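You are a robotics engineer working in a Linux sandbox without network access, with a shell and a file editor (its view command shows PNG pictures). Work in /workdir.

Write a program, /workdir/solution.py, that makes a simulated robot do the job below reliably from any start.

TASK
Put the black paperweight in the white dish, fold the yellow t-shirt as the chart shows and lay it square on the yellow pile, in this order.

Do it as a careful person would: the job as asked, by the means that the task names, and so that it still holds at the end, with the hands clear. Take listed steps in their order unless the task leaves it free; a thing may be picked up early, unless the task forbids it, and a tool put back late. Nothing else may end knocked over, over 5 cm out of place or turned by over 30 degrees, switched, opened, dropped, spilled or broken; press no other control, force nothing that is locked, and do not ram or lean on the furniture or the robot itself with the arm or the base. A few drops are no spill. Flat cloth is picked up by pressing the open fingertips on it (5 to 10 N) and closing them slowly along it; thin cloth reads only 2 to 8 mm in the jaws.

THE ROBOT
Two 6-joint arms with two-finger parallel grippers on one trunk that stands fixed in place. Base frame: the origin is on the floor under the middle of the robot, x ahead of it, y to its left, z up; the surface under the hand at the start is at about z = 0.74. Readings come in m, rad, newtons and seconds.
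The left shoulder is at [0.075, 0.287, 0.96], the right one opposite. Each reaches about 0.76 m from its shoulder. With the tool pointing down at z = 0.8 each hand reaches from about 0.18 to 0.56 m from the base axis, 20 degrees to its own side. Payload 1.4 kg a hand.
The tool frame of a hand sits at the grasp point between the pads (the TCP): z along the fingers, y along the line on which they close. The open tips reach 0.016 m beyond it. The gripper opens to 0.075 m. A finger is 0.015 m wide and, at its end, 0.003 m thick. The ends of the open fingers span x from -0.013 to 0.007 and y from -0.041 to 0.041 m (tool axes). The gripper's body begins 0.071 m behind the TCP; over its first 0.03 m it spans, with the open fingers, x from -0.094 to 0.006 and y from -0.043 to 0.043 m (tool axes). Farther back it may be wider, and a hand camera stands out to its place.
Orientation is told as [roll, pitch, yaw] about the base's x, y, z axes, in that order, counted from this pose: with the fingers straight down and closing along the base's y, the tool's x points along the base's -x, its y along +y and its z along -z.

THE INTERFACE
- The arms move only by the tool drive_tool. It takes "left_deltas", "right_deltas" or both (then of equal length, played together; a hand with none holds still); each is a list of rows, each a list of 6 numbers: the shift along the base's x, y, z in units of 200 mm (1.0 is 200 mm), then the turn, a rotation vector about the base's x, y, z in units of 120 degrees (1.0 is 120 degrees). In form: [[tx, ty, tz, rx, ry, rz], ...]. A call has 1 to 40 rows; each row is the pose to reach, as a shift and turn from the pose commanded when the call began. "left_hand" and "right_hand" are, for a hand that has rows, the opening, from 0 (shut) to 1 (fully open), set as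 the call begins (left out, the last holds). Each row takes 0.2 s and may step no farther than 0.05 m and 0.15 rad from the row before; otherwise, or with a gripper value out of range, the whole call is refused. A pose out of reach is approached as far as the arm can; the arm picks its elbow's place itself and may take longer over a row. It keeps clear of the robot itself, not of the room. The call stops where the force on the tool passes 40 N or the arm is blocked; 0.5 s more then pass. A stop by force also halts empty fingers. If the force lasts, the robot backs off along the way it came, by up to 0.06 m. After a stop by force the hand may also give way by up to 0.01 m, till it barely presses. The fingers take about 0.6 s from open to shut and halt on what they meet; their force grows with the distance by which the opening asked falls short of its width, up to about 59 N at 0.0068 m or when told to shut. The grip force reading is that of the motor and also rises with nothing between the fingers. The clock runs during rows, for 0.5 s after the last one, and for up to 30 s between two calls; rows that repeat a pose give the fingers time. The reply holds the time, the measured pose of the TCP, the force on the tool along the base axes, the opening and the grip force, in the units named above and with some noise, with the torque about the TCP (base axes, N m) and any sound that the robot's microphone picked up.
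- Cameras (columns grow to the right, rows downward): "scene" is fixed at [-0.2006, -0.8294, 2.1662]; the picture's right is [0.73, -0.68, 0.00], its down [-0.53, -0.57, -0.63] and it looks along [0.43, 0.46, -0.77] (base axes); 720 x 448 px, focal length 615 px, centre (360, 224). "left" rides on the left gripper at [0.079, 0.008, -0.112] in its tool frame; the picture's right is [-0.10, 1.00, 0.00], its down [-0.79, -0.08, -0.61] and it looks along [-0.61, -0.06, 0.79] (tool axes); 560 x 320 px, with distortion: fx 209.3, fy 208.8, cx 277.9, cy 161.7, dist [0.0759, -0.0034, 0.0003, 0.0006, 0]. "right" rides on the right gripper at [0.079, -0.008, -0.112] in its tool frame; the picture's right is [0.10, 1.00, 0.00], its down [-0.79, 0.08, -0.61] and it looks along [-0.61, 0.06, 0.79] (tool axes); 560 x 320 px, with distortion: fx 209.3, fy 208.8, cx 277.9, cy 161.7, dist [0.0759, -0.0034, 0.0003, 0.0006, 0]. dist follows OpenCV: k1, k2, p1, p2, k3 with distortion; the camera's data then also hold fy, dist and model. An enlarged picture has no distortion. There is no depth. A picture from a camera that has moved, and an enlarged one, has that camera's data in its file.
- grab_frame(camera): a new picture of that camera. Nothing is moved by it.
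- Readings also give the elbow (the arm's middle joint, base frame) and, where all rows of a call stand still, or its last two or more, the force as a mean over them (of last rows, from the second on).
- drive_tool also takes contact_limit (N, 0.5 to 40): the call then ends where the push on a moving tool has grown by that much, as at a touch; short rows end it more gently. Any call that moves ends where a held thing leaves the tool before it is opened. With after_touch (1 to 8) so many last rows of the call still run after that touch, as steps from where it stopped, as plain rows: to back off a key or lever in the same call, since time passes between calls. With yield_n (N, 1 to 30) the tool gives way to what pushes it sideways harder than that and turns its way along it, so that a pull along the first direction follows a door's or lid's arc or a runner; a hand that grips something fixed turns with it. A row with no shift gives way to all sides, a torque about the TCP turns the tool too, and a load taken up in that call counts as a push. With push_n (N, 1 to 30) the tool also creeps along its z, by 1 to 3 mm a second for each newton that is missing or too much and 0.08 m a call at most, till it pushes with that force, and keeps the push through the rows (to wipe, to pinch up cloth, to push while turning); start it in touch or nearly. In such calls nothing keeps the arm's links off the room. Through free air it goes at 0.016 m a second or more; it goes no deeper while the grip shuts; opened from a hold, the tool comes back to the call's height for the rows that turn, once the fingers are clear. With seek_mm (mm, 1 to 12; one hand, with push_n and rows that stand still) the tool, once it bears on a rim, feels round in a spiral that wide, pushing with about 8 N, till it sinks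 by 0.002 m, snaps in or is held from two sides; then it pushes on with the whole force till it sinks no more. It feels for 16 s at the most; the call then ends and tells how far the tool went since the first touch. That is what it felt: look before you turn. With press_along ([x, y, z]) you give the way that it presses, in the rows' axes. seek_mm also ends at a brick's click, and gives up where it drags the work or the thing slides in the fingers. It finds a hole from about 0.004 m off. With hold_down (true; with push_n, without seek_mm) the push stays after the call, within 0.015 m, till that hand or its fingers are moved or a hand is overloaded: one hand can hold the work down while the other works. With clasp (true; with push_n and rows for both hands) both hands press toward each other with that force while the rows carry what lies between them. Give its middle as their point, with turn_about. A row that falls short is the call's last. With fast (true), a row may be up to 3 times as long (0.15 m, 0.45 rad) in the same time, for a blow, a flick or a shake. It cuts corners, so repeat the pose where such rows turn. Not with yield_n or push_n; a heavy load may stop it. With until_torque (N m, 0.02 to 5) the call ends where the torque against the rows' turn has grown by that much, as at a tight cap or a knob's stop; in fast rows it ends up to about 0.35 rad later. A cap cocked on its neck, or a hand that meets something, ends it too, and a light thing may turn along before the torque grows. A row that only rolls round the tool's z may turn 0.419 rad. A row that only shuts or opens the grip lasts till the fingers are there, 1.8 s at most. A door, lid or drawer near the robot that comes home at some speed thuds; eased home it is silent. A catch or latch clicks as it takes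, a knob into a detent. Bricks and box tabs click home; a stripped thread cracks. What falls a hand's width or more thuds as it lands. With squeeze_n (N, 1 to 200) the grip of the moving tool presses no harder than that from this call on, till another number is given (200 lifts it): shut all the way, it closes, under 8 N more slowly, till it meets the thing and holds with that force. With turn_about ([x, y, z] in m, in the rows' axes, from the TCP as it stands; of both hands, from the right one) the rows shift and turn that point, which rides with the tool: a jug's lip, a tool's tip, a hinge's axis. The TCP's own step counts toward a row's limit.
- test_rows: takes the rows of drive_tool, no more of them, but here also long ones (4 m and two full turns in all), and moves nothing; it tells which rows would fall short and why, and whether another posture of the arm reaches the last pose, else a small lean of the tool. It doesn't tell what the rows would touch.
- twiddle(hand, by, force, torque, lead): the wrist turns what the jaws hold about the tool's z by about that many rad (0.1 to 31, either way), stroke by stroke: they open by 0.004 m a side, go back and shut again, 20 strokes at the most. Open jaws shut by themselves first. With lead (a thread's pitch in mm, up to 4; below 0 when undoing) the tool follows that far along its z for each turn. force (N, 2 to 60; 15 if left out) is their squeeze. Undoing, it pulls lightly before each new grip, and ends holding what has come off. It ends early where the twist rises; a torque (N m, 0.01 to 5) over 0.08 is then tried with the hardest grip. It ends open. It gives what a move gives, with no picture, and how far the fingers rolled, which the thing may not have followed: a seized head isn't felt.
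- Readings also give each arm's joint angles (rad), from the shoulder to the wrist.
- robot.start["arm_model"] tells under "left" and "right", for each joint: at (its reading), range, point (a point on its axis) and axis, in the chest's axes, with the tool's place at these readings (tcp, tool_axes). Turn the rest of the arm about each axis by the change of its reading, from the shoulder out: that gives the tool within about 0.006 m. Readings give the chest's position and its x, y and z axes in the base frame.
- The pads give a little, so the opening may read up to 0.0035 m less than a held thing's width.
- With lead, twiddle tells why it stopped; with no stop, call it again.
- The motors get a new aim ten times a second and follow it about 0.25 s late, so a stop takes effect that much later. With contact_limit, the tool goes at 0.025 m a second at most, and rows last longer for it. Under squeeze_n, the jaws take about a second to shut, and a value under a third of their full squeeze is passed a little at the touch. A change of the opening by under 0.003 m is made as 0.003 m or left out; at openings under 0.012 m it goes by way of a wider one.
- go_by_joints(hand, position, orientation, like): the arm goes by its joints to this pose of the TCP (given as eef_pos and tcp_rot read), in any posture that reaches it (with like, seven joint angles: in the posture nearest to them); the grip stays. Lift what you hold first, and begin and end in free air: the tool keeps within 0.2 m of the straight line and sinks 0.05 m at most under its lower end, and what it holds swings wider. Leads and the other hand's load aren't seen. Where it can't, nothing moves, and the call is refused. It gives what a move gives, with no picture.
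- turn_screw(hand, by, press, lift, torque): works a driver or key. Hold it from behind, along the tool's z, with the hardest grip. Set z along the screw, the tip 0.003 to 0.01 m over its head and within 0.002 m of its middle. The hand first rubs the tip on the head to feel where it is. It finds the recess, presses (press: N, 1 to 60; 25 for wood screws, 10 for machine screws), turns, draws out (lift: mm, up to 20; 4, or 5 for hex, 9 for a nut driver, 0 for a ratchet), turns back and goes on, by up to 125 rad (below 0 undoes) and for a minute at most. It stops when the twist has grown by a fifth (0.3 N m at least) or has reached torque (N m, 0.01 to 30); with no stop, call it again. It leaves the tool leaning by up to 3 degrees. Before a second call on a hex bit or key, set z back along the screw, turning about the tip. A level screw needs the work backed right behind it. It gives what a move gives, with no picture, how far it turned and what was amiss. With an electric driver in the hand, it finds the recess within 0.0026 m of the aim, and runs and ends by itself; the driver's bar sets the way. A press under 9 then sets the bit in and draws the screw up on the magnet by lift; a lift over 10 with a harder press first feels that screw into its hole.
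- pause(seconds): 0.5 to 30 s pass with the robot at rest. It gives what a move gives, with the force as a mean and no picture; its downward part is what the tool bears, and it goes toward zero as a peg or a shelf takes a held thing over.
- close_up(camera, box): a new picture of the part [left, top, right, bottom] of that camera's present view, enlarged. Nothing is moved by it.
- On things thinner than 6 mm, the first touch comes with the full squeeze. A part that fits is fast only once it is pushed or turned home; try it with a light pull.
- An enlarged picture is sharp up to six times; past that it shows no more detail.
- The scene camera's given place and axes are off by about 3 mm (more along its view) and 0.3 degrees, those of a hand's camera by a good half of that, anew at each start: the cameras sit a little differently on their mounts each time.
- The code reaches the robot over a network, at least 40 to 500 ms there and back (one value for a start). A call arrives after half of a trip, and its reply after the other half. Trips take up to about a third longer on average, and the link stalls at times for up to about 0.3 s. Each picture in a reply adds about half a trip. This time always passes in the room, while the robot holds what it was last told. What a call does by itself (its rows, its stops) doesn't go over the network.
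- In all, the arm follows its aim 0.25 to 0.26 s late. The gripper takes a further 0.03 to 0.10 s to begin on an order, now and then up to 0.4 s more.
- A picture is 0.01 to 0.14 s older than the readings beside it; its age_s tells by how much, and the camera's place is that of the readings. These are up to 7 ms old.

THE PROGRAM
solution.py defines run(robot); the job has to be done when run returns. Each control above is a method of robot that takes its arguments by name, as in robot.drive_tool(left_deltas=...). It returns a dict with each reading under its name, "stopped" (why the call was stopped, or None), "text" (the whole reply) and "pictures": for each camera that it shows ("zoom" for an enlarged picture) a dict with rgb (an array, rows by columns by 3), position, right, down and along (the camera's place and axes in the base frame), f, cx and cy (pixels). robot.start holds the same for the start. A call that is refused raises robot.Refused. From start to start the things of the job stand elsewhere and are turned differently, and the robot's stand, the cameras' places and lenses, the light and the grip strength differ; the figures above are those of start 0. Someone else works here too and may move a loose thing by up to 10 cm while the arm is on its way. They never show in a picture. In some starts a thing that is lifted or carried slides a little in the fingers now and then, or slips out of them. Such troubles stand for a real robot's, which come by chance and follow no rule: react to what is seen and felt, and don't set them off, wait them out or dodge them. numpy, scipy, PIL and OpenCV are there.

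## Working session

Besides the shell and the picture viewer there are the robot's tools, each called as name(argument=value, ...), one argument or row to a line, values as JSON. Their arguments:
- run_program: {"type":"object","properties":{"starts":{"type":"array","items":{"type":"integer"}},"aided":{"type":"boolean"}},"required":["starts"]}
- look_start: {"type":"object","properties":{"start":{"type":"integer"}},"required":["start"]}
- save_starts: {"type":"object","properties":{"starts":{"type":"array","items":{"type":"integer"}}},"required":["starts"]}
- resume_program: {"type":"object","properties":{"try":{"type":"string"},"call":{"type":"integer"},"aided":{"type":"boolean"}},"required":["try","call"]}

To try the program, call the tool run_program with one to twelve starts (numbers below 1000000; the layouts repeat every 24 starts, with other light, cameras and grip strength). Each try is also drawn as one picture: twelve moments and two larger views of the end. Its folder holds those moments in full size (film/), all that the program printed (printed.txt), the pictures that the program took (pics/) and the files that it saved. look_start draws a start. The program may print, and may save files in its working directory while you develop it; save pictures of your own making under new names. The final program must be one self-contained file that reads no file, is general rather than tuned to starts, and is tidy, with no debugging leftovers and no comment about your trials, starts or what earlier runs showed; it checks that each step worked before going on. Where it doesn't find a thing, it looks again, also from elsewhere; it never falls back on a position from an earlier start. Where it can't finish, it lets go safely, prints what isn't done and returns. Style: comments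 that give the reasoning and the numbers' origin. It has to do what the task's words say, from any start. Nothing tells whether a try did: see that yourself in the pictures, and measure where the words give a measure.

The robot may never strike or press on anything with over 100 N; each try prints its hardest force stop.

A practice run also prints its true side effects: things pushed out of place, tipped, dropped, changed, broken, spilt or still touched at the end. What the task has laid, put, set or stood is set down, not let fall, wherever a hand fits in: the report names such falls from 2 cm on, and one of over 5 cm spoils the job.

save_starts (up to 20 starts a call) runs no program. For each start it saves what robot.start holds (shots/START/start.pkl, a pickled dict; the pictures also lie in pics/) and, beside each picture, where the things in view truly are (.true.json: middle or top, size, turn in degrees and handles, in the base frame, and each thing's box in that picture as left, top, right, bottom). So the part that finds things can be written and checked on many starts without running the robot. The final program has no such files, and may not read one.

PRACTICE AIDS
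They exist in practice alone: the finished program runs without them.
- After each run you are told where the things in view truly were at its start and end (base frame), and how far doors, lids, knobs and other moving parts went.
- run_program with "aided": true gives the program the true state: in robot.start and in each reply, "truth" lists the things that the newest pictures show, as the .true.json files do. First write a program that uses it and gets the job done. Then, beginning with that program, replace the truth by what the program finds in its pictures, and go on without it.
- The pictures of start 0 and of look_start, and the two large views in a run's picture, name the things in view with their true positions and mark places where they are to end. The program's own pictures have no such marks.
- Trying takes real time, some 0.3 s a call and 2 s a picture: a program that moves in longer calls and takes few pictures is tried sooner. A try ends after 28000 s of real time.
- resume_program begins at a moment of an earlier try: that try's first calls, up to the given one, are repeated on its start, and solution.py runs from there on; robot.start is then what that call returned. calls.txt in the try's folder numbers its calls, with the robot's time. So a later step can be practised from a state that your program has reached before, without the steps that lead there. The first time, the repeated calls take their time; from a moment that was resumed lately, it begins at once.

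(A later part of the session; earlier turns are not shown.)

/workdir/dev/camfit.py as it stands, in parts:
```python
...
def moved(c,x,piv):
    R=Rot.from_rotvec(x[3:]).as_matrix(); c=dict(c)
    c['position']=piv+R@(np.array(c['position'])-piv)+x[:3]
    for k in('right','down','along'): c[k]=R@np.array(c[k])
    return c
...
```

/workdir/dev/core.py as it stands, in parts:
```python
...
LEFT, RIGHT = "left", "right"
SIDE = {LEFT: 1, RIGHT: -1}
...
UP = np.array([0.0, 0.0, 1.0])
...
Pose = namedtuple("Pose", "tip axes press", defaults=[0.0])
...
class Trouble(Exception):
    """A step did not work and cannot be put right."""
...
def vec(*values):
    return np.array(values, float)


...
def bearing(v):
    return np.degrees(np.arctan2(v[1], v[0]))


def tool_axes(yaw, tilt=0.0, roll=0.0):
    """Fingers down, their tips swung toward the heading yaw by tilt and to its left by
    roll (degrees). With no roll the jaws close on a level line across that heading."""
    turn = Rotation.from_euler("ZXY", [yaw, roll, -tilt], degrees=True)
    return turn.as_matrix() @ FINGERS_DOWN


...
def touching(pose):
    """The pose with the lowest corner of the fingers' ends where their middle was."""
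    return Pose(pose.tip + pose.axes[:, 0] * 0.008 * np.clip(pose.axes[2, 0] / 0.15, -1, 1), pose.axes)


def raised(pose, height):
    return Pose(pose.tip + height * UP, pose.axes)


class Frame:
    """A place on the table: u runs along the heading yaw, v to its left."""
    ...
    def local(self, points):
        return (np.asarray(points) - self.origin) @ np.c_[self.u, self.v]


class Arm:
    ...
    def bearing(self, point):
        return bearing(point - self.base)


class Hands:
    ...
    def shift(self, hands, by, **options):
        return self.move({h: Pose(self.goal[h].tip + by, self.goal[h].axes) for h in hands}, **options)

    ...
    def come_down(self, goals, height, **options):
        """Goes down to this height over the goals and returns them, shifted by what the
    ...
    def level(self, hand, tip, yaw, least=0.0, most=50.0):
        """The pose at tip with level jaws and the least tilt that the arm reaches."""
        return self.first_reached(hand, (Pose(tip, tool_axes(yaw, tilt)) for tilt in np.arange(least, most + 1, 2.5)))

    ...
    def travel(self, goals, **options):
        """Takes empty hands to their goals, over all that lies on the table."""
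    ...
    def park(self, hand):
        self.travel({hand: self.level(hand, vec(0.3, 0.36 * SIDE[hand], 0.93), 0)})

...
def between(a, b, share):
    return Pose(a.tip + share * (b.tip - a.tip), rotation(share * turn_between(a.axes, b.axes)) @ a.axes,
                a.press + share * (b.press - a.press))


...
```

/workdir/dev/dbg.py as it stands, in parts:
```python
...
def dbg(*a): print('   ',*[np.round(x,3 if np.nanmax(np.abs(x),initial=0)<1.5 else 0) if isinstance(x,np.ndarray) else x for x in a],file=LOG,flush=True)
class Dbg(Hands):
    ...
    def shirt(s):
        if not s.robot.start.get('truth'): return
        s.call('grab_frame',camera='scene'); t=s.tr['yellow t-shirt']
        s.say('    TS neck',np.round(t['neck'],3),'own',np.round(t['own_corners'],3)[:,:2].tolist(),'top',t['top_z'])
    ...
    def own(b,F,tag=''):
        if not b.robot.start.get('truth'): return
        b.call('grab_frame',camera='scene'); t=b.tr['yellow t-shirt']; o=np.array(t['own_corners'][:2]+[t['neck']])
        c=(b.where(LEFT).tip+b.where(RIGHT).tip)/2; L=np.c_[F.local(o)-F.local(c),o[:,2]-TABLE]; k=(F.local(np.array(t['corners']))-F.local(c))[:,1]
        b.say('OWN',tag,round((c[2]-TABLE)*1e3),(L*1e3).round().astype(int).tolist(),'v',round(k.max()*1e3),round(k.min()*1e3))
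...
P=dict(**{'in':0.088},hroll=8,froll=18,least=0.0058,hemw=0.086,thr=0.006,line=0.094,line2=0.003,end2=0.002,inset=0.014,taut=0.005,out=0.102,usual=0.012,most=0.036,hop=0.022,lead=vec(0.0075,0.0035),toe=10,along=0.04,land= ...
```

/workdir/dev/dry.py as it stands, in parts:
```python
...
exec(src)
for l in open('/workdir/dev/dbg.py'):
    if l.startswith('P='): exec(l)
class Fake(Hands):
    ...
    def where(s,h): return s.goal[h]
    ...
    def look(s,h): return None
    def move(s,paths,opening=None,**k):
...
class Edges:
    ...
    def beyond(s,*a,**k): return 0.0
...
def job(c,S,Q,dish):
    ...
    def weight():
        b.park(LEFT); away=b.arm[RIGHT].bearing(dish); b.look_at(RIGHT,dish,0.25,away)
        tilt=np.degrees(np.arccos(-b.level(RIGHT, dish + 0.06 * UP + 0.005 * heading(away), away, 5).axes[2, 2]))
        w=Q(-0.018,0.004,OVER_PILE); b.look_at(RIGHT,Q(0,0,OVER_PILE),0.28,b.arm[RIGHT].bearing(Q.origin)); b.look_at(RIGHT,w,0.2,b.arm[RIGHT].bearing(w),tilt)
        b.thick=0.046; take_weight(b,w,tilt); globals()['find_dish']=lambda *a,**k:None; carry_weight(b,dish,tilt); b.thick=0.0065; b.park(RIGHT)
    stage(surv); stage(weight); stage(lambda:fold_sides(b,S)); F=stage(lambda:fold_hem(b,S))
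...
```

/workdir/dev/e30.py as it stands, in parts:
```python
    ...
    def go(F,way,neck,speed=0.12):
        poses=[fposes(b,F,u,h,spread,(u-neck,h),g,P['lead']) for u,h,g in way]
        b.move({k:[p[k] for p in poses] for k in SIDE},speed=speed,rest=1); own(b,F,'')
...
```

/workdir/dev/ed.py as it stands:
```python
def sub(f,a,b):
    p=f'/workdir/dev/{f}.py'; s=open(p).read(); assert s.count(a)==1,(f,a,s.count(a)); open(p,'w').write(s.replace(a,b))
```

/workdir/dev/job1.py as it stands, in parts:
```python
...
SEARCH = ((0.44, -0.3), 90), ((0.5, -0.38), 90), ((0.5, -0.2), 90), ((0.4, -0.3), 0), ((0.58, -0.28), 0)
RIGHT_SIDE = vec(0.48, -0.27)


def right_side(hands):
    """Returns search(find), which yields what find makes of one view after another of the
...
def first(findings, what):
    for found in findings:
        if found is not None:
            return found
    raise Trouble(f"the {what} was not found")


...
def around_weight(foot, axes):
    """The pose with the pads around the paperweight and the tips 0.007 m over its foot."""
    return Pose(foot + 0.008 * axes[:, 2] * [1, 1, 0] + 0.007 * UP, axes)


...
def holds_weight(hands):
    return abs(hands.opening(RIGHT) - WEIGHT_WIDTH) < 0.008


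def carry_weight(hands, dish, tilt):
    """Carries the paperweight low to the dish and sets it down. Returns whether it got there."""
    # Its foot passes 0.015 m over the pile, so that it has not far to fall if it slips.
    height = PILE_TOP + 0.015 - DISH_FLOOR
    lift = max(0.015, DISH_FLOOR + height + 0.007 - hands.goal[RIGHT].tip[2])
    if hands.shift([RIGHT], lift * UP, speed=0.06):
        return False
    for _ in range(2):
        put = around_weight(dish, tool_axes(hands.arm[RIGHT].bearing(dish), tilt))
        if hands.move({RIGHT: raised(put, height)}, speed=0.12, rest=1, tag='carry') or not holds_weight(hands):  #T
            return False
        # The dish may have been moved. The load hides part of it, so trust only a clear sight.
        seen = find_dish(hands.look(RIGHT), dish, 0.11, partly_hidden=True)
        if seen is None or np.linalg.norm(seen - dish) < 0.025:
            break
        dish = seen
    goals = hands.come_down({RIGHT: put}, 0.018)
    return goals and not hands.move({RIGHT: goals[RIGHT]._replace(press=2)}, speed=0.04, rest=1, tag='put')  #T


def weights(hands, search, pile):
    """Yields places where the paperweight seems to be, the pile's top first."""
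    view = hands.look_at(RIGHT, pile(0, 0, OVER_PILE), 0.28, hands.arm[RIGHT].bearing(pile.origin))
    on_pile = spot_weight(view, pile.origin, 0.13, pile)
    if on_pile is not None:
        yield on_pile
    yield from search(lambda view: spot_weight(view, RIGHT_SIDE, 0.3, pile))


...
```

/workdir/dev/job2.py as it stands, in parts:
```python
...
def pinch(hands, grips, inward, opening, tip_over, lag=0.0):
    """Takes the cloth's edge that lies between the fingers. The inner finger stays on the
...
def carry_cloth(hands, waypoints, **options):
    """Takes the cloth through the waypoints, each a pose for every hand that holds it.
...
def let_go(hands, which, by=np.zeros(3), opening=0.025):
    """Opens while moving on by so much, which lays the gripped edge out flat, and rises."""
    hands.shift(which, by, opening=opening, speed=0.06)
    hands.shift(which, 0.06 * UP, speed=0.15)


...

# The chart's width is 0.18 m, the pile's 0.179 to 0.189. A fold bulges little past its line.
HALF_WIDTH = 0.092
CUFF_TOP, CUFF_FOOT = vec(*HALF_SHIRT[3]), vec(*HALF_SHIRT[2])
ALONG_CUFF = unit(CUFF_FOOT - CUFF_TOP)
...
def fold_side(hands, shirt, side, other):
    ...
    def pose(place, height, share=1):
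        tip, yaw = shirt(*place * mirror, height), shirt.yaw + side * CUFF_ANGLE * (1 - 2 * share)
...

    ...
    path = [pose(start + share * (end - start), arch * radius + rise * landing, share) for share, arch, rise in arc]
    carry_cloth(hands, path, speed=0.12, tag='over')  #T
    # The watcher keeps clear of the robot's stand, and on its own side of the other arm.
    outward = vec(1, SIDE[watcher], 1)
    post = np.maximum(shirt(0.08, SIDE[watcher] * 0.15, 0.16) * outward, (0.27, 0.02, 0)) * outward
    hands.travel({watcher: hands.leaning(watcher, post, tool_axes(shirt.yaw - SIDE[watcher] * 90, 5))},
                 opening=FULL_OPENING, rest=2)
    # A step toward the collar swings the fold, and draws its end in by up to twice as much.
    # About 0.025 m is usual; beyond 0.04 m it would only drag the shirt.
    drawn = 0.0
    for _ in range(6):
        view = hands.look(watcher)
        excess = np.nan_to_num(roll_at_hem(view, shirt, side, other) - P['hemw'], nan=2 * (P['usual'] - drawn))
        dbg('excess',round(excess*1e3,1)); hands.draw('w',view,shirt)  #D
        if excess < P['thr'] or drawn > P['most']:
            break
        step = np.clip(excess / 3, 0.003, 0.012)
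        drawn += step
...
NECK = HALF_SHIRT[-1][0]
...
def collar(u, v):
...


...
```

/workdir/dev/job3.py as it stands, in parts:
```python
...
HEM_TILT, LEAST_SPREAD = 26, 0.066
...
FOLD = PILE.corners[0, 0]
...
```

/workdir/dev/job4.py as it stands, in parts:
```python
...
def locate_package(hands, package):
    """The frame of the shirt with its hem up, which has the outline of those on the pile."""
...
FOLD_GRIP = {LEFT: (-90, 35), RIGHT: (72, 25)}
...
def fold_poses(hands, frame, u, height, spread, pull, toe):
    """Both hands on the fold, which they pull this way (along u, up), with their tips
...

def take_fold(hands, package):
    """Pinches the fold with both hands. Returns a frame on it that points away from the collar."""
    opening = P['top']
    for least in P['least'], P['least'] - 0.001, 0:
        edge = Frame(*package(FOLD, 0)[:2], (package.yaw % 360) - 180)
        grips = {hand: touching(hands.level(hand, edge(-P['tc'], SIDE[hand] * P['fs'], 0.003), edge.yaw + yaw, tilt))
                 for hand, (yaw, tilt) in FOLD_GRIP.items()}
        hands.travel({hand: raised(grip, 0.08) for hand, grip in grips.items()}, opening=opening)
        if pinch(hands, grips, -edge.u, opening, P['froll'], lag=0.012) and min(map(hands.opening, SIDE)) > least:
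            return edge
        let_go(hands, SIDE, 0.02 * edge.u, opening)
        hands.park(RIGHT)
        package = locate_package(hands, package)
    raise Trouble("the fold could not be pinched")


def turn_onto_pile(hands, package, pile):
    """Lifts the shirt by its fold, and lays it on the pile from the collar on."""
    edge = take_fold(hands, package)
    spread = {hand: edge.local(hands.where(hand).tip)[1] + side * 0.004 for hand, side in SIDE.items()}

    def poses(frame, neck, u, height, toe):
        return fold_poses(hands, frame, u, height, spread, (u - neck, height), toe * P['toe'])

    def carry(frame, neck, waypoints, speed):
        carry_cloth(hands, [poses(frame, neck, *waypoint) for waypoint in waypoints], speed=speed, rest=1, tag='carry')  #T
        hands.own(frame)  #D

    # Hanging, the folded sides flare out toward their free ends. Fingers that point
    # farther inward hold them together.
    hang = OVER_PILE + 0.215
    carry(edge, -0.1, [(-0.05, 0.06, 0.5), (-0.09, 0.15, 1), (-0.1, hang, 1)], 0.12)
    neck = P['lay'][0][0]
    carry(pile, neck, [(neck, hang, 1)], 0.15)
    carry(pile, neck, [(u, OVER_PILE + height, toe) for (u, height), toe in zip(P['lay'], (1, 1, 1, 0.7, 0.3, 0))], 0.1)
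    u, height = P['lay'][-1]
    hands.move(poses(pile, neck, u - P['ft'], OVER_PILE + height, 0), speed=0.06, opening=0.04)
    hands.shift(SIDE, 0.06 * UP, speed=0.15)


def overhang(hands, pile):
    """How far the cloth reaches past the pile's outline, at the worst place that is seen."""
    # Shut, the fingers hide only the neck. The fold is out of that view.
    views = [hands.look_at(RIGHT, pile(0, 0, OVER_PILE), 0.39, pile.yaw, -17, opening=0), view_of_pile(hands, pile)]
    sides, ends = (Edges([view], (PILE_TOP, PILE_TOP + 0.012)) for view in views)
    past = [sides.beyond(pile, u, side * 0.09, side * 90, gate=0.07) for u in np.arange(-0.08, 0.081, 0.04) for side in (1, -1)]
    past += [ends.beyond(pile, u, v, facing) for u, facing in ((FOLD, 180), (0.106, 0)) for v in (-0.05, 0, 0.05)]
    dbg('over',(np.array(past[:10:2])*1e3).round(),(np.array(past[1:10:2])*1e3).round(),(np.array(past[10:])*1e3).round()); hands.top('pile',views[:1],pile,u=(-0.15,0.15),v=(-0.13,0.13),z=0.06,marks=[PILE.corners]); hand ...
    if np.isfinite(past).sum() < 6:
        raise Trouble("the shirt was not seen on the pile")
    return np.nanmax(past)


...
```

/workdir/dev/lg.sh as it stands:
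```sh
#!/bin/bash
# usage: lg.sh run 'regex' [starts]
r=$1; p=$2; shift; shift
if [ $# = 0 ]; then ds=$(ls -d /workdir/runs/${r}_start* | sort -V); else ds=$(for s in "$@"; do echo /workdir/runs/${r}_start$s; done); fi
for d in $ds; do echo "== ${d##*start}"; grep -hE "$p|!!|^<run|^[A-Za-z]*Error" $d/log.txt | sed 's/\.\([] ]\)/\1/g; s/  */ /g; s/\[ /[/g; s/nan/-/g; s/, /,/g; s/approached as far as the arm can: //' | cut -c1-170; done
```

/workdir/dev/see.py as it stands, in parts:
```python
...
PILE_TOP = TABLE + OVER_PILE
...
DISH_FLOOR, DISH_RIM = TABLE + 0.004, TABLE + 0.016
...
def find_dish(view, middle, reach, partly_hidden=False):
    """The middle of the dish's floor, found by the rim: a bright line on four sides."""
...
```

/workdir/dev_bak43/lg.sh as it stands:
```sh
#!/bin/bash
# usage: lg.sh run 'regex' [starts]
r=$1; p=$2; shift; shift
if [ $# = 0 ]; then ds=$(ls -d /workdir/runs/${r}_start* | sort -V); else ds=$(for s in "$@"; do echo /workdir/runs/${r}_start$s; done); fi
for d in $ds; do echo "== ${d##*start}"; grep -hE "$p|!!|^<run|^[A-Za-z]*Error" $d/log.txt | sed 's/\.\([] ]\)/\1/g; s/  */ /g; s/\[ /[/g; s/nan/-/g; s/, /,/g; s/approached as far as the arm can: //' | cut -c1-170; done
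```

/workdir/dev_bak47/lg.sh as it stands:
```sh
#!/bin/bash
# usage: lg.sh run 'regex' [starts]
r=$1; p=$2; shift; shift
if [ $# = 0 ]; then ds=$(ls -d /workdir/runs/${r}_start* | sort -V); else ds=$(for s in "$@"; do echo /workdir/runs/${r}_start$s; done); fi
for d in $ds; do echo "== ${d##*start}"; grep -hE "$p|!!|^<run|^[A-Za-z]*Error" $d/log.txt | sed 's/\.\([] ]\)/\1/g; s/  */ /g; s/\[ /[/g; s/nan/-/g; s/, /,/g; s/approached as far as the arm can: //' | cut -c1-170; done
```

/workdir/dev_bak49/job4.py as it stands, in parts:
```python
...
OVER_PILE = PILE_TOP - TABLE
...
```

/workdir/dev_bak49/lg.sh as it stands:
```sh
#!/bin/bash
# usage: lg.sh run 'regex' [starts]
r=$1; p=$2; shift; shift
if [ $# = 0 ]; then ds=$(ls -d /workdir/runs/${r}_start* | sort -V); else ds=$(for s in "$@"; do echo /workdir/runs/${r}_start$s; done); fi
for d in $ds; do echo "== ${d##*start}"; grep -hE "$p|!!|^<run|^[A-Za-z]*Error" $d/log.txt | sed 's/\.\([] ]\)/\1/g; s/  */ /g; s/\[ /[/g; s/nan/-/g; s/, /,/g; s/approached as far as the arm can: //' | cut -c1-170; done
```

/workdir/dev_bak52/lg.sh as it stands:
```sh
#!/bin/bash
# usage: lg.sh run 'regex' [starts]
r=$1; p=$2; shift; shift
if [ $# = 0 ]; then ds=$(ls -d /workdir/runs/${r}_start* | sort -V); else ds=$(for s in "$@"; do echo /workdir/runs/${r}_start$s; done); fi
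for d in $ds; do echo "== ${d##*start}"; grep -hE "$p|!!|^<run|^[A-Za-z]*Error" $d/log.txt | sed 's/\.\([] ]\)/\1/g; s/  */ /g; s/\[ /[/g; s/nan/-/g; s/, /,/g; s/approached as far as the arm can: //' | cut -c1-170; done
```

```bash
cd /workdir; dev/lg.sh 052 '\] (grip|carry|put) .* r .*o=4[0-9]|\] (grip|carry|put) .* r .*o=[0-3]\.[0-9]$|^ +T |^ +dish' 25 29 | head -60; dev/lg.sh 053 '\] (grip|carry|put) +t=[0-9]+ w=[0-9]+ r ' | grep -v '^==' | sed 's/t=[0-9]* w=[0-9]* //' | paste - - - | cut -c1-220; dev/lg.sh 053 '^ +dish' | tr '\n' ' ' | sed 's/==/\n/g; s/dish//g'; dev/lg.sh 053 '^ +strip' | cut -c1-170 | grep -v ==
```

```text
== 25
 dish [0.53 -0.198 0.744] 0.086
 dish [0.534 -0.194 0.744] 0.084
 T [0.3 -0.251 0.794] [0.535 -0.192 0.748] [0.318 -0.255 0.771]
[25] grip t=38 w=53 r [0.305 -0.253 0.787] e=[-2 0 -2] 1d F=[0 0 2] o=44.2
[27] carry t=42 w=59 r [0.535 -0.194 0.803] e=[0 -1 -1] 0d F=[-6 0 -1] o=40.0
 dish [0.536 -0.192 0.744] 0.056
 !![30] STOP stopped in row 1 (right hand): the held thing left the tool; the commanded pose is now the measured one
 !![30] stopped in row 1 (right hand): the held thing left the tool; the commanded pose is now the measured one
 T [0.507 -0.199 0.763] [0.534 -0.192 0.748] [0.318 -0.255 0.771]
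 dish [0.536 -0.194 0.744] 0.088
 T [0.507 -0.199 0.763] [0.534 -0.192 0.748] [0.318 -0.255 0.771]
[44] grip t=67 w=88 r [0.512 -0.197 0.751] e=[-1 0 0] 0d F=[-1 -1 2] o=44.8
[46] carry t=70 w=93 r [0.534 -0.194 0.8 ] e=[-2 0 -4] 1d F=[-6 0 -1] o=44.8
 dish [0.532 -0.196 0.744] 0.058
[50] put t=74 w=101 r [0.535 -0.194 0.751] e=[-5 0 0] 1d F=[-2 0 6] o=44.8
 T [0.53 -0.192 0.756] [0.534 -0.192 0.748] [0.318 -0.255 0.771]
 dish [0.536 -0.196 0.744] 0.091
 T [0.53 -0.192 0.756] [0.534 -0.192 0.748] [0.318 -0.255 0.771]
 !![114] right hand out of reach,row 4 (row 4: the arm would meet the robot's body; short by 0.006 m and 0.0 rad)
== 29
 dish [0.646 -0.19 0.744] 0.059
 dish [0.648 -0.184 0.744] 0.101
 T [0.389 -0.257 0.794] [0.652 -0.187 0.748] [0.407 -0.259 0.771]
[25] grip t=40 w=47 r [0.392 -0.251 0.787] e=[-3 1 -2] 1d F=[-1 0 1] o=44.3
 !![27] STOP stopped in row 6 (right hand): the held thing left the tool; the commanded pose is now the measured one
 !![27] stopped in row 6 (right hand): the held thing left the tool; the commanded pose is now the measured one
 T [0.458 -0.236 0.794] [0.652 -0.187 0.748] [0.398 -0.26 0.771]
 dish [0.648 -0.184 0.744] 0.108
 T [0.458 -0.236 0.794] [0.652 -0.187 0.748] [0.398 -0.26 0.771]
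[43] grip t=70 w=87 r [0.462 -0.228 0.786] e=[-1 1 -3] 1d F=[0 0 3] o=44.5
[45] carry t=74 w=93 r [0.651 -0.187 0.801] e=[-1 -4 -3] 1d F=[-8 -1 -1] o=44.5
 dish [0.646 -0.182 0.744] 0.07
[49] put t=78 w=100 r [0.65 -0.182 0.75 ] e=[-7 -3 -1] 2d F=[2 -2 9] o=44.5
 T [0.646 -0.186 0.756] [0.652 -0.187 0.748] [0.398 -0.26 0.771]
 dish [0.65 -0.186 0.744] 0.113
 T [0.646 -0.186 0.756] [0.652 -0.187 0.748] [0.398 -0.26 0.771]
 !![126] left hand out of reach,row 14 (row 14: joint 4 at its end (1 is at the shoulder); short by 0.003 m and 0.052 rad)
[25] grip r [0.398 -0.257 0.785] e=[-2 0 -4] 1d F=[-1 0 1] o=44.2	[27] carry r [0.629 -0.3 0.801] e=[-3 0 -3] 1d F=[-7 0 0] o=44.2	[31] put r [0.63 -0.301 0.749] e=[-7 0 -2] 1d F=[-6 1 6] o=44.2
[25] grip r [0.31 -0.251 0.785] e=[-2 1 -4] 1d F=[1 0 2] o=44.3	[27] carry r [0.539 -0.193 0.802] e=[0 -1 -2] 0d F=[-5 -1 0] o=44.3	[31] put r [0.537 -0.192 0.747] e=[-5 -1 -4] 1d F=[1 -1 4] o=44.3
[25] grip r [0.305 -0.275 0.786] e=[-3 -1 -3] 1d F=[0 0 1] o=44.7	[27] carry r [0.54 -0.191 0.804] e=[1 -1 0] 0d F=[-6 -2 -1] o=44.7	[31] put r [0.536 -0.19 0.749] e=[-7 -3 -2] 1d F=[-2 -1 4] o=44.7
 !![79] right hand out of reach,row 17 (row 17: the arm would meet the other arm; short by 0.012 m and 0.052 rad)	[25] grip r [0.346 -0.281 0.786] e=[-2 0 -3] 1d F=[0 0 1] o=44.0	[27] carry r [0.624 -0.187 0.805] e=[1 -1
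[31] put r [0.621 -0.186 0.753] e=[-7 -3 2] 2d F=[-3 -1 6] o=44.0	[25] grip r [0.345 -0.298 0.785] e=[-2 -1 -4] 1d F=[0 1 1] o=44.5	[27] carry r [0.572 -0.334 0.81 ] e=[5 4 6] 1d F=[-1 1 0] o=44.5
[31] put r [0.564 -0.339 0.749] e=[-5 2 -2] 1d F=[0 1 5] o=44.5	[25] grip r [0.394 -0.253 0.785] e=[-3 1 -4] 1d F=[-1 0 1] o=44.3	[27] carry r [0.65 -0.186 0.801] e=[-1 -2 -3] 1d F=[-7 -2 0] o=44.3
[31] put r [0.65 -0.186 0.751] e=[-7 -5 0] 2d F=[-4 0 8] o=44.3	[25] grip r [0.342 -0.267 0.785] e=[-4 -1 -4] 1d F=[0 0 1] o=44.1	[27] carry r [0.593 -0.228 0.802] e=[-2 -1 -2] 0d F=[-6 -1 -1] o=44.1
[31] put r [0.592 -0.229 0.75 ] e=[-8 -2 -1] 1d F=[0 0 5] o=44.1	[25] grip r [0.306 -0.293 0.787] e=[-2 1 -2] 1d F=[0 0 0] o=44.3	[27] carry r [0.532 -0.39 0.803] e=[1 2 -1] 0d F=[-6 1 0] o=44.1
[31] put r [0.529 -0.394 0.752] e=[-3 1 1] 1d F=[-3 1 4] o=44.1	[25] grip r [0.404 -0.288 0.786] e=[-3 0 -3] 0d F=[0 1 2] o=44.6	[27] carry r [0.638 -0.275 0.802] e=[-1 -1 -2] 0d F=[-7 0 -2] o=44.6
[31] put r [0.636 -0.275 0.751] e=[-7 -3 0] 1d F=[-1 -1 6] o=44.6	[25] grip r [0.343 -0.316 0.786] e=[-3 1 -3] 1d F=[0 1 1] o=44.5	[27] carry r [0.552 -0.313 0.802] e=[-1 -1 -2] 0d F=[-6 0 -1] o=44.5
[31] put r [0.551 -0.312 0.749] e=[-5 0 -2] 1d F=[2 -1 5] o=44.5	[25] grip r [0.36 -0.286 0.785] e=[-4 1 -4] 1d F=[0 0 1] o=44.7	[27] carry r [0.615 -0.332 0.801] e=[-1 2 -3] 0d F=[-7 2 -1] o=44.7
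[31] put r [0.615 -0.334 0.748] e=[-5 2 -3] 1d F=[1 0 6] o=44.7	[25] grip r [0.298 -0.294 0.786] e=[-4 1 -3] 1d F=[0 0 2] o=44.5	[27] carry r [0.536 -0.248 0.803] e=[2 0 -1] 0d F=[-6 -1 0] o=44.5
[31] put r [0.531 -0.248 0.749] e=[-6 0 -2] 1d F=[-2 -1 4] o=44.5		

 48   [0.628 -0.298 0.744] 0.074   [0.628 -0.3 0.744] 0.105   [0.628 -0.298 0.744] 0.083   [0.628 -0.3 0.744] 0.116 
 49   [0.534 -0.194 0.744] 0.072   [0.538 -0.192 0.744] 0.086   [0.538 -0.192 0.744] 0.057   [0.54 -0.192 0.744] 0.066 
 50   [0.534 -0.198 0.744] 0.079   [0.538 -0.19 0.744] 0.102   [0.538 -0.192 0.744] 0.07   [0.538 -0.192 0.744] 0.104  !![79] right hand out of reach,row 17 (row 17: the arm would meet the other arm; short by 0.012 m and 0.052 rad) 
 51   [0.612 -0.19 0.744] 0.065   [0.62 -0.186 0.744] 0.118   [0.622 -0.184 0.744] 0.075   [0.622 -0.184 0.744] 0.115 
 52   [0.562 -0.338 0.744] 0.103   [0.566 -0.338 0.744] 0.107   [0.564 -0.338 0.744] 0.06   [0.568 -0.336 0.744] 0.122 
 53   [0.646 -0.19 0.744] 0.065   [0.648 -0.184 0.744] 0.112   [0.648 -0.182 0.744] 0.073   [0.65 -0.186 0.744] 0.114 
 54   [0.588 -0.234 0.744] 0.08   [0.592 -0.228 0.744] 0.106   [0.592 -0.228 0.744] 0.085   [0.592 -0.228 0.744] 0.125 
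 55   [0.528 -0.394 0.744] 0.048   [0.53 -0.392 0.744] 0.105   [0.532 -0.394 0.744] 0.079   [0.534 -0.392 0.744] 0.115 
 56   [0.634 -0.278 0.744] 0.109   [0.636 -0.274 0.744] 0.122   [0.638 -0.272 0.744] 0.074   [0.64 -0.274 0.744] 0.109 
 57   [0.55 -0.314 0.744] 0.099   [0.552 -0.312 0.744] 0.104   [0.552 -0.308 0.744] 0.087   [0.554 -0.308 0.744] 0.115 
 58   [0.61 -0.334 0.744] 0.104   [0.614 -0.334 0.744] 0.084   [0.596 -0.338 0.744] 0.076   [0.616 -0.332 0.744] 0.1 
 59   [0.536 -0.252 0.744] 0.094   [0.534 -0.248 0.744] 0.093   [0.534 -0.248 0.744] 0.084   [0.536 -0.248 0.744] 0.099  strip [86 86 83 81 79 73 66 60] [96 - 96 96 99 103 107 105] [182 - 179 178 178 175 173 164] 1.0 0.004
 strip [84 84 86 86 87 87 88 89] [93 - 91 90 89 87 87 88] [177 - 177 176 176 175 175 177] 1.0 0.004
 strip [79 80 81 80 80 80 80 81] [97 - 98 98 98 96 95 96] [177 - 179 178 177 175 176 177] 1.0 0.001
 !![79] right hand out of reach,row 17 (row 17: the arm would meet the other arm; short by 0.012 m and 0.052 rad)
 strip [85 86 86 86 86 82 79 75] [99 - 94 93 94 96 - 104] [184 - 180 179 179 179 - 180] 1.0 -0.004
 strip [93 92 91 90 89 88 84 82] [89 - 90 90 90 91 - 98] [182 - 181 179 180 179 - 179] 1.0 0.016
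 strip [85 84 82 80 78 77 75 74] [98 - 98 98 98 97 - 96] [183 - 179 177 176 174 - 171] 1.0 0.008
 strip [86 86 85 84 82 81 80 80] [96 - 95 95 94 91 - 91] [182 - 180 178 176 173 - 170] 1.0 0.004
 strip [82 83 84 84 84 84 88 90] [93 - 91 90 91 91 91 92] [175 - 174 174 175 175 178 182] 1.0 0.002
 strip [83 85 85 85 84 84 85 86] [90 - 89 91 93 93 93 96] [173 - 174 176 177 177 178 182] 1.0 0.006
 strip [93 89 86 82 78 73 71 69] [94 - 96 99 102 104 - 110] [187 - 183 181 180 177 - 179] 1.0 0.006
 strip [89 88 85 83 81 79 77 73] [99 - 95 95 96 96 - 101] [188 - 180 177 178 175 - 175] 1.0 0.004
 strip [95 93 90 88 87 84 83 81] [93 - 90 91 92 90 90 93] [188 - 180 179 178 174 173 174] 1.0 0.0
 strip [84 85 85 85 85 86 90 91] [- - 87 88 89 90 91 94] [- - 172 173 175 175 181 185] 1.0 -0.002
 strip [67 70 71 72 73 73 76 78] [- - 101 103 105 105 104 108] [- - 172 175 178 178 180 186] 1.0 0.01
 strip [82 84 83 84 82 79 75 72] [96 - 94 94 95 96 98 100] [178 - 177 178 178 175 173 172] 1.0 0.004
 strip [85 86 86 86 87 85 83 82] [87 84 83 81 81 81 81 81] [172 170 169 168 167 165 164 164] 1.0 0.002
 strip [84 83 83 83 83 82 83 85] [88 - 86 86 87 87 - 89] [172 - 169 169 169 170 - 174] 1.0 0.005
 strip [86 86 87 87 87 88 89 89] [99 - 95 93 92 89 86 85] [185 - 181 180 179 176 175 174] 1.0 0.004
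 strip [83 84 83 82 82 82 81 80] [100 - 99 98 97 96 - 93] [184 - 182 180 179 178 - 173] 1.0 0.013
```

```bash
cd /workdir; grep -n "P\['" dev/job*.py dev/core.py dev/see.py; dev/lg.sh 053 'excess' | tr '\n' ' ' | sed 's/==/\n/g; s/excess//g'
```

```text
dev/job2.py:99:        for along in np.arange(P['along'], 0.09, 0.01):
dev/job2.py:150:    line = P['line'] - P['line2'] * side
dev/job2.py:153:    end = vec(place[0] + P['end'] - P['end2'] * side, line - radius + 0.005)
dev/job2.py:155:    landing = P['land'] + 0.002 * side
dev/job2.py:177:        excess = np.nan_to_num(roll_at_hem(view, shirt, side, other) - P['hemw'], nan=2 * (P['usual'] - drawn))
dev/job2.py:179:        if excess < P['thr'] or drawn > P['most']:
dev/job2.py:184:        hop = [pose(end + (share * step, 0.006), landing + P['hop']) for share in (0, 1)]
dev/job3.py:52:        corner = P['hemw'] + np.nan_to_num(edges.beyond(strip, 0.03, side * P['hemw'], side * 90, gate=0.03))
dev/job3.py:54:        place = strip(hem[hand] + opening / 2, side * max(corner - P['inset'], LEAST_SPREAD), 0.004)
dev/job3.py:56:    return (hem[RIGHT] - hem[LEFT]) / 2 if pinch(hands, grips, strip.u, opening, P['hroll']) else None
dev/job3.py:72:    spread = {hand: strip.local(hands.where(hand).tip)[1] + side * P['taut'] for hand, side in SIDE.items()}
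dev/job3.py:81:    carry(strip, [(opening, 0.03), (under, 0.12), (under, P['hh'])])
dev/job3.py:90:    carry(strip, [(P['hend'], 0.036)])
dev/job4.py:99:    opening = P['top']
dev/job4.py:100:    for least in P['least'], P['least'] - 0.001, 0:
dev/job4.py:102:        grips = {hand: touching(hands.level(hand, edge(-P['tc'], SIDE[hand] * P['fs'], 0.003), edge.yaw + yaw, tilt))
dev/job4.py:105:        if pinch(hands, grips, -edge.u, opening, P['froll'], lag=0.012) and min(map(hands.opening, SIDE)) > least:
dev/job4.py:119:        return fold_poses(hands, frame, u, height, spread, (u - neck, height), toe * P['toe'])
dev/job4.py:129:    neck = P['lay'][0][0]
dev/job4.py:131:    carry(pile, neck, [(u, OVER_PILE + height, toe) for (u, height), toe in zip(P['lay'], (1, 1, 1, 0.7, 0.3, 0))], 0.1)
dev/job4.py:132:    u, height = P['lay'][-1]
dev/job4.py:133:    hands.move(poses(pile, neck, u - P['ft'], OVER_PILE + height, 0), speed=0.06, opening=0.04)

 48   9.9   11.3   2.4   13.9   3.8 
 49   27.1   7.9   7.9   -1.1   11.4   3.1 
 50   33.7   8.3   9.7   8.3   5.0  !![79] right hand out of reach,row 17 (row 17: the arm would meet the other arm; short by 0.012 m and 0.052 rad)   11.6   11.8   -0.2 
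 51   12.9   9.2   -0.4   19.5   11.1   2.9 
 52   3.9   6.4   -3.2 
 53   30.9   22.9   16.5   8.2   -2.2   7.6   8.3   1.5 
 54   15.6   11.9   10.2   0.1   13.3   8.8   7.4   3.9 
 55   2.5   -2.8 
 56   11.0   10.8   -1.2   25.7   -1.1 
 57   12.2   7.0   -2.1   12.0   7.1   0.3 
 58   16.7   13.3   0.3   20.6   0.5 
 59   27.5   25.4   12.4   7.7   -2.6   11.2   6.5   0.6 
```

```bash
cd /workdir; python3 - <<'E'
import sys; sys.path.insert(0,'dev')
from ed import sub
# ---- weight
s=open('dev/job1.py').read()
i=s.index('def carry_weight'); j=s.index('def weights(')
s=s[:i]+'''def carry_weight(hands, dish, pile, tilt):
    """Carries the paperweight low to the dish and sets it down. Returns whether it got there."""
    def passing(pose):
        """Its foot is 0.015 m over the pile and sinks past the edge, so a slip is a short fall."""
        way = np.linalg.norm((pose.tip - pile.origin)[:2])
        foot = np.interp(way, (0.09, 0.19), (PILE_TOP + 0.015, DISH_FLOOR + 0.04))
        return raised(pose, foot + GRIP_HEIGHT - pose.tip[2])

    if hands.move({RIGHT: passing(hands.goal[RIGHT])}, speed=0.06):
        return False
    for _ in range(2):
        put = around_weight(dish, tool_axes(hands.arm[RIGHT].bearing(dish), tilt))
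        path = [passing(between(hands.goal[RIGHT], put, share)) for share in np.linspace(0.25, 1, 4)]
        if hands.move({RIGHT: path}, speed=0.13, rest=1, tag='carry') or not holds_weight(hands):  #T
            return False
        # The dish may have been moved. The load hides part of it, so trust only a clear sight.
        seen = find_dish(hands.look(RIGHT), dish, 0.11, partly_hidden=True)
        if seen is None or np.linalg.norm(seen - dish) < 0.025:
            break
        dish = seen
    goals = hands.come_down({RIGHT: put}, 0.01)
    return goals and not hands.move({RIGHT: goals[RIGHT]._replace(press=2)}, speed=0.04, rest=1, tag='put')  #T


'''+s[j:]
open('dev/job1.py','w').write(s)
sub('job1','''    """The pose with the pads around the paperweight and the tips 0.007 m over its foot."""
    return Pose(foot + 0.008 * axes[:, 2] * [1, 1, 0] + 0.007 * UP, axes)''','''    """The pose with the middle of the pads, 0.008 m behind the tips, over the paperweight's."""
    return Pose(foot + 0.008 * axes[:, 2] * [1, 1, 0] + GRIP_HEIGHT * UP, axes)''')
sub('job1','''RIGHT_SIDE = vec(0.48, -0.27)
''','''RIGHT_SIDE = vec(0.48, -0.27)
# The fingertips stay this far over the paperweight's foot, clear of the pile and the dish.
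GRIP_HEIGHT = 0.007
''')
sub('job1',"carry_weight(hands, dish, tilt):\n            # Wider","carry_weight(hands, dish, pile, tilt):\n            # Wider")
# ---- sides
sub('job2','''# The chart's width is 0.18 m, the pile's 0.179 to 0.189. A fold bulges little past its line.
HALF_WIDTH = 0.092
''','''# A little under half of the chart's 0.18 m: the hem's end spreads again when it is turned.
HALF_WIDTH = 0.086
# For each side, from the middle: the line about which the cuff is mirrored. The cloth slides
# in by a few millimetres as it is drawn, the lighter first side more than the second.
FOLD_LINE = {-1: 0.097, 1: 0.091}
''')
sub('job2',"np.arange(P['along'], 0.09, 0.01)","np.arange(0.04, 0.09, 0.01)")
sub('job2','''    line = P['line'] - P['line2'] * side
    radius = place[1] - line
    # The bend takes up 0.005 m. The hem's end is left too wide, as it can only be drawn in.
    end = vec(place[0] + P['end'] - P['end2'] * side, line - radius + 0.005)
    # The second sleeve lands on the first.
    landing = P['land'] + 0.002 * side
''','''    radius = place[1] - FOLD_LINE[side]
    # The bend takes up 0.005 m. The hem's end is left too wide, as it can only be drawn in.
    end = vec(place[0] + 0.004 * (side < 0), FOLD_LINE[side] - radius + 0.005)
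    # The tips stay over the layers, of which the second sleeve has more under it.
    landing = 0.016 if side < 0 else 0.02
''')
sub('job2','''    # About 0.025 m is usual; beyond 0.04 m it would only drag the shirt.
''','''    # Beyond 0.036 m it would only drag the shirt. With the fold hidden, 0.012 m is a fair mean.
''')
sub('job2',"- P['hemw'], nan=2 * (P['usual'] - drawn))","- HALF_WIDTH, nan=2 * (0.012 - drawn))")
sub('job2',"if excess < P['thr'] or drawn > P['most']:","if excess < 0.006 or drawn > 0.036:")
sub('job2',"landing + P['hop'])","landing + 0.022)")
# ---- hem
sub('job3',"corner = P['hemw'] + np.nan_to_num(edges.beyond(strip, 0.03, side * P['hemw'], side * 90, gate=0.03))","corner = HALF_WIDTH + np.nan_to_num(edges.beyond(strip, 0.03, side * HALF_WIDTH, side * 90, gate=0.03))")
sub('job3',"        place = strip(hem[hand] + opening / 2, side * max(corner - P['inset'], LEAST_SPREAD), 0.004)",
"        # A finger's width in from the corner, the pinch holds the folded-in side as well.\n        place = strip(hem[hand] + opening / 2, side * max(corner - 0.014, LEAST_SPREAD), 0.004)")
sub('job3',"    return (hem[RIGHT] - hem[LEFT]) / 2 if pinch(hands, grips, strip.u, opening, P['hroll']) else None",
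"    # The four layers are about 0.005 m thick: 8 degrees across the opening.\n    return (hem[RIGHT] - hem[LEFT]) / 2 if pinch(hands, grips, strip.u, opening, tip_over=8) else None")
sub('job3',"    spread = {hand: strip.local(hands.where(hand).tip)[1] + side * P['taut']","    # Pinching gathers the hem; 0.005 m more a side keeps it from sagging.\n    spread = {hand: strip.local(hands.where(hand).tip)[1] + side * 0.005")
sub('job3',"(under, P['hh'])","(under, 0.19)")
sub('job3',"    carry(strip, [(P['hend'], 0.036)])","    # The held place stops short of the neck by the gripped length, which unrolls as it is let go.\n    carry(strip, [(NECK - 0.044, 0.036)])")
# ---- over
s=open('dev/job4.py').read()
i=s.index('def take_fold'); j=s.index('def overhang')
s=s[:i]+'''def take_fold(hands, package):
    """Pinches the fold with both hands. Returns a frame on it that points away from the collar."""
    opening = 0.056
    # All the layers read 0.006 m or more. With less, a folded-in side may swing out.
    for least in 0.0058, 0.005, 0:
        edge = Frame(*package(FOLD, 0)[:2], (package.yaw % 360) - 180)
        # The outer finger comes down 0.016 m clear of the fold. On top of it, it would take
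        # less of the lower half than the other hand does, and that half would hang askew.
        places = {hand: edge(0.016 - opening / 2, side * 0.07, 0.003) for hand, side in SIDE.items()}
        grips = {hand: touching(hands.level(hand, places[hand], edge.yaw + yaw, tilt))
                 for hand, (yaw, tilt) in FOLD_GRIP.items()}
        hands.travel({hand: raised(grip, 0.08) for hand, grip in grips.items()}, opening=opening)
        # The folded shirt is about 0.016 m thick: 18 degrees across the opening.
        if pinch(hands, grips, -edge.u, opening, tip_over=18, lag=0.012) and min(map(hands.opening, SIDE)) > least:
            return edge
        let_go(hands, SIDE, 0.02 * edge.u, opening)
        hands.park(RIGHT)
        package = locate_package(hands, package)
    raise Trouble("the fold could not be pinched")


# The fold's ways, up from the table and down onto the pile: along, up and toe. Hanging, the
# folded-in sides flare out toward their free ends, and fingers toed inward hold them together.
# It hangs 0.205 m long. The collar comes down just past the pile's end and is drawn onto it
# as the fold swings back round it, which keeps both halves stretched.
HANGING = OVER_PILE + 0.215
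WAY_UP = (-0.05, 0.06, 5), (-0.09, 0.15, 10), (-0.1, HANGING, 10)
WAY_DOWN = np.array([(0.13, 0.215, 10), (0.13, 0.195, 10), (0.09, 0.18, 10), (0.04, 0.145, 10), (-0.01, 0.1, 7),
                     (-0.05, 0.055, 3), (-0.083, 0.028, 0)]) + (0, OVER_PILE, 0)


def turn_onto_pile(hands, package, pile):
    """Lifts the shirt by its fold, and lays it on the pile from the collar on."""
    edge = take_fold(hands, package)
    # Pinching gathers the fold; 0.004 m more a side keeps it from sagging.
    spread = {hand: edge.local(hands.where(hand).tip)[1] + side * 0.004 for hand, side in SIDE.items()}

    def poses(frame, waypoints, plumb):
        return [fold_poses(hands, frame, u, height, spread, (u - plumb, height), toe) for u, height, toe in waypoints]

    carry_cloth(hands, poses(edge, WAY_UP, WAY_UP[-1][0]), speed=0.12, rest=1, tag='carry')  #T
    hands.own(edge)  #D
    # The gripped length unrolls over the last 0.02 m, as the fingers open.
    over, *down, open_at = poses(pile, [*WAY_DOWN, WAY_DOWN[-1] - (0.02, 0, 0)], WAY_DOWN[0, 0])
    carry_cloth(hands, [over], speed=0.15, rest=1, tag='carry')  #T
    hands.own(pile)  #D
    carry_cloth(hands, down, speed=0.1, rest=1, tag='carry')  #T
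    hands.own(pile)  #D
    hands.move(open_at, speed=0.06, opening=0.04)
    hands.shift(SIDE, 0.06 * UP, speed=0.15)


'''+s[j:]
s=s.replace('''HANGING = OVER_PILE + 0.215
WAY_UP = (-0.05, 0.06, 5), (-0.09, 0.15, 10), (-0.1, HANGING, 10)''','''WAY_UP = (-0.05, 0.06, 5), (-0.09, 0.15, 10), (-0.1, OVER_PILE + 0.215, 10)''')
open('dev/job4.py','w').write(s)
s=open('dev/dbg.py').read(); s=s[:s.index('P=dict(')]; open('dev/dbg.py','w').write(s)
s=open('dev/dry.py').read().replace("carry_weight(b,dish,tilt)","carry_weight(b,dish,Q,tilt)"); open('dev/dry.py','w').write(s)
E
grep -n "P\['" dev/job*.py; grep -n HALF_WIDTH dev/job*.py; python3 dev/dry.py 5 3
```

```text
dev/job2.py:60:HALF_WIDTH = 0.086
dev/job2.py:179:        excess = np.nan_to_num(roll_at_hem(view, shirt, side, other) - HALF_WIDTH, nan=2 * (0.012 - drawn))
dev/job3.py:52:        corner = HALF_WIDTH + np.nan_to_num(edges.beyond(strip, 0.03, side * HALF_WIDTH, side * 90, gate=0.03))
[ 0.29  0.1  -2.14] [ 0.4  -0.3  -1.87] [ 0.62 -0.41] ['shift/let_go r 12', 'travel/park r 12']
[ 0.2   0.02 -2.65] [ 0.31 -0.33  7.59] [ 0.58 -0.19] []
[ 0.18  0.15 -4.39] [ 0.31 -0.33 -3.66] [ 0.58 -0.4 ] ['travel/park r 8']
```

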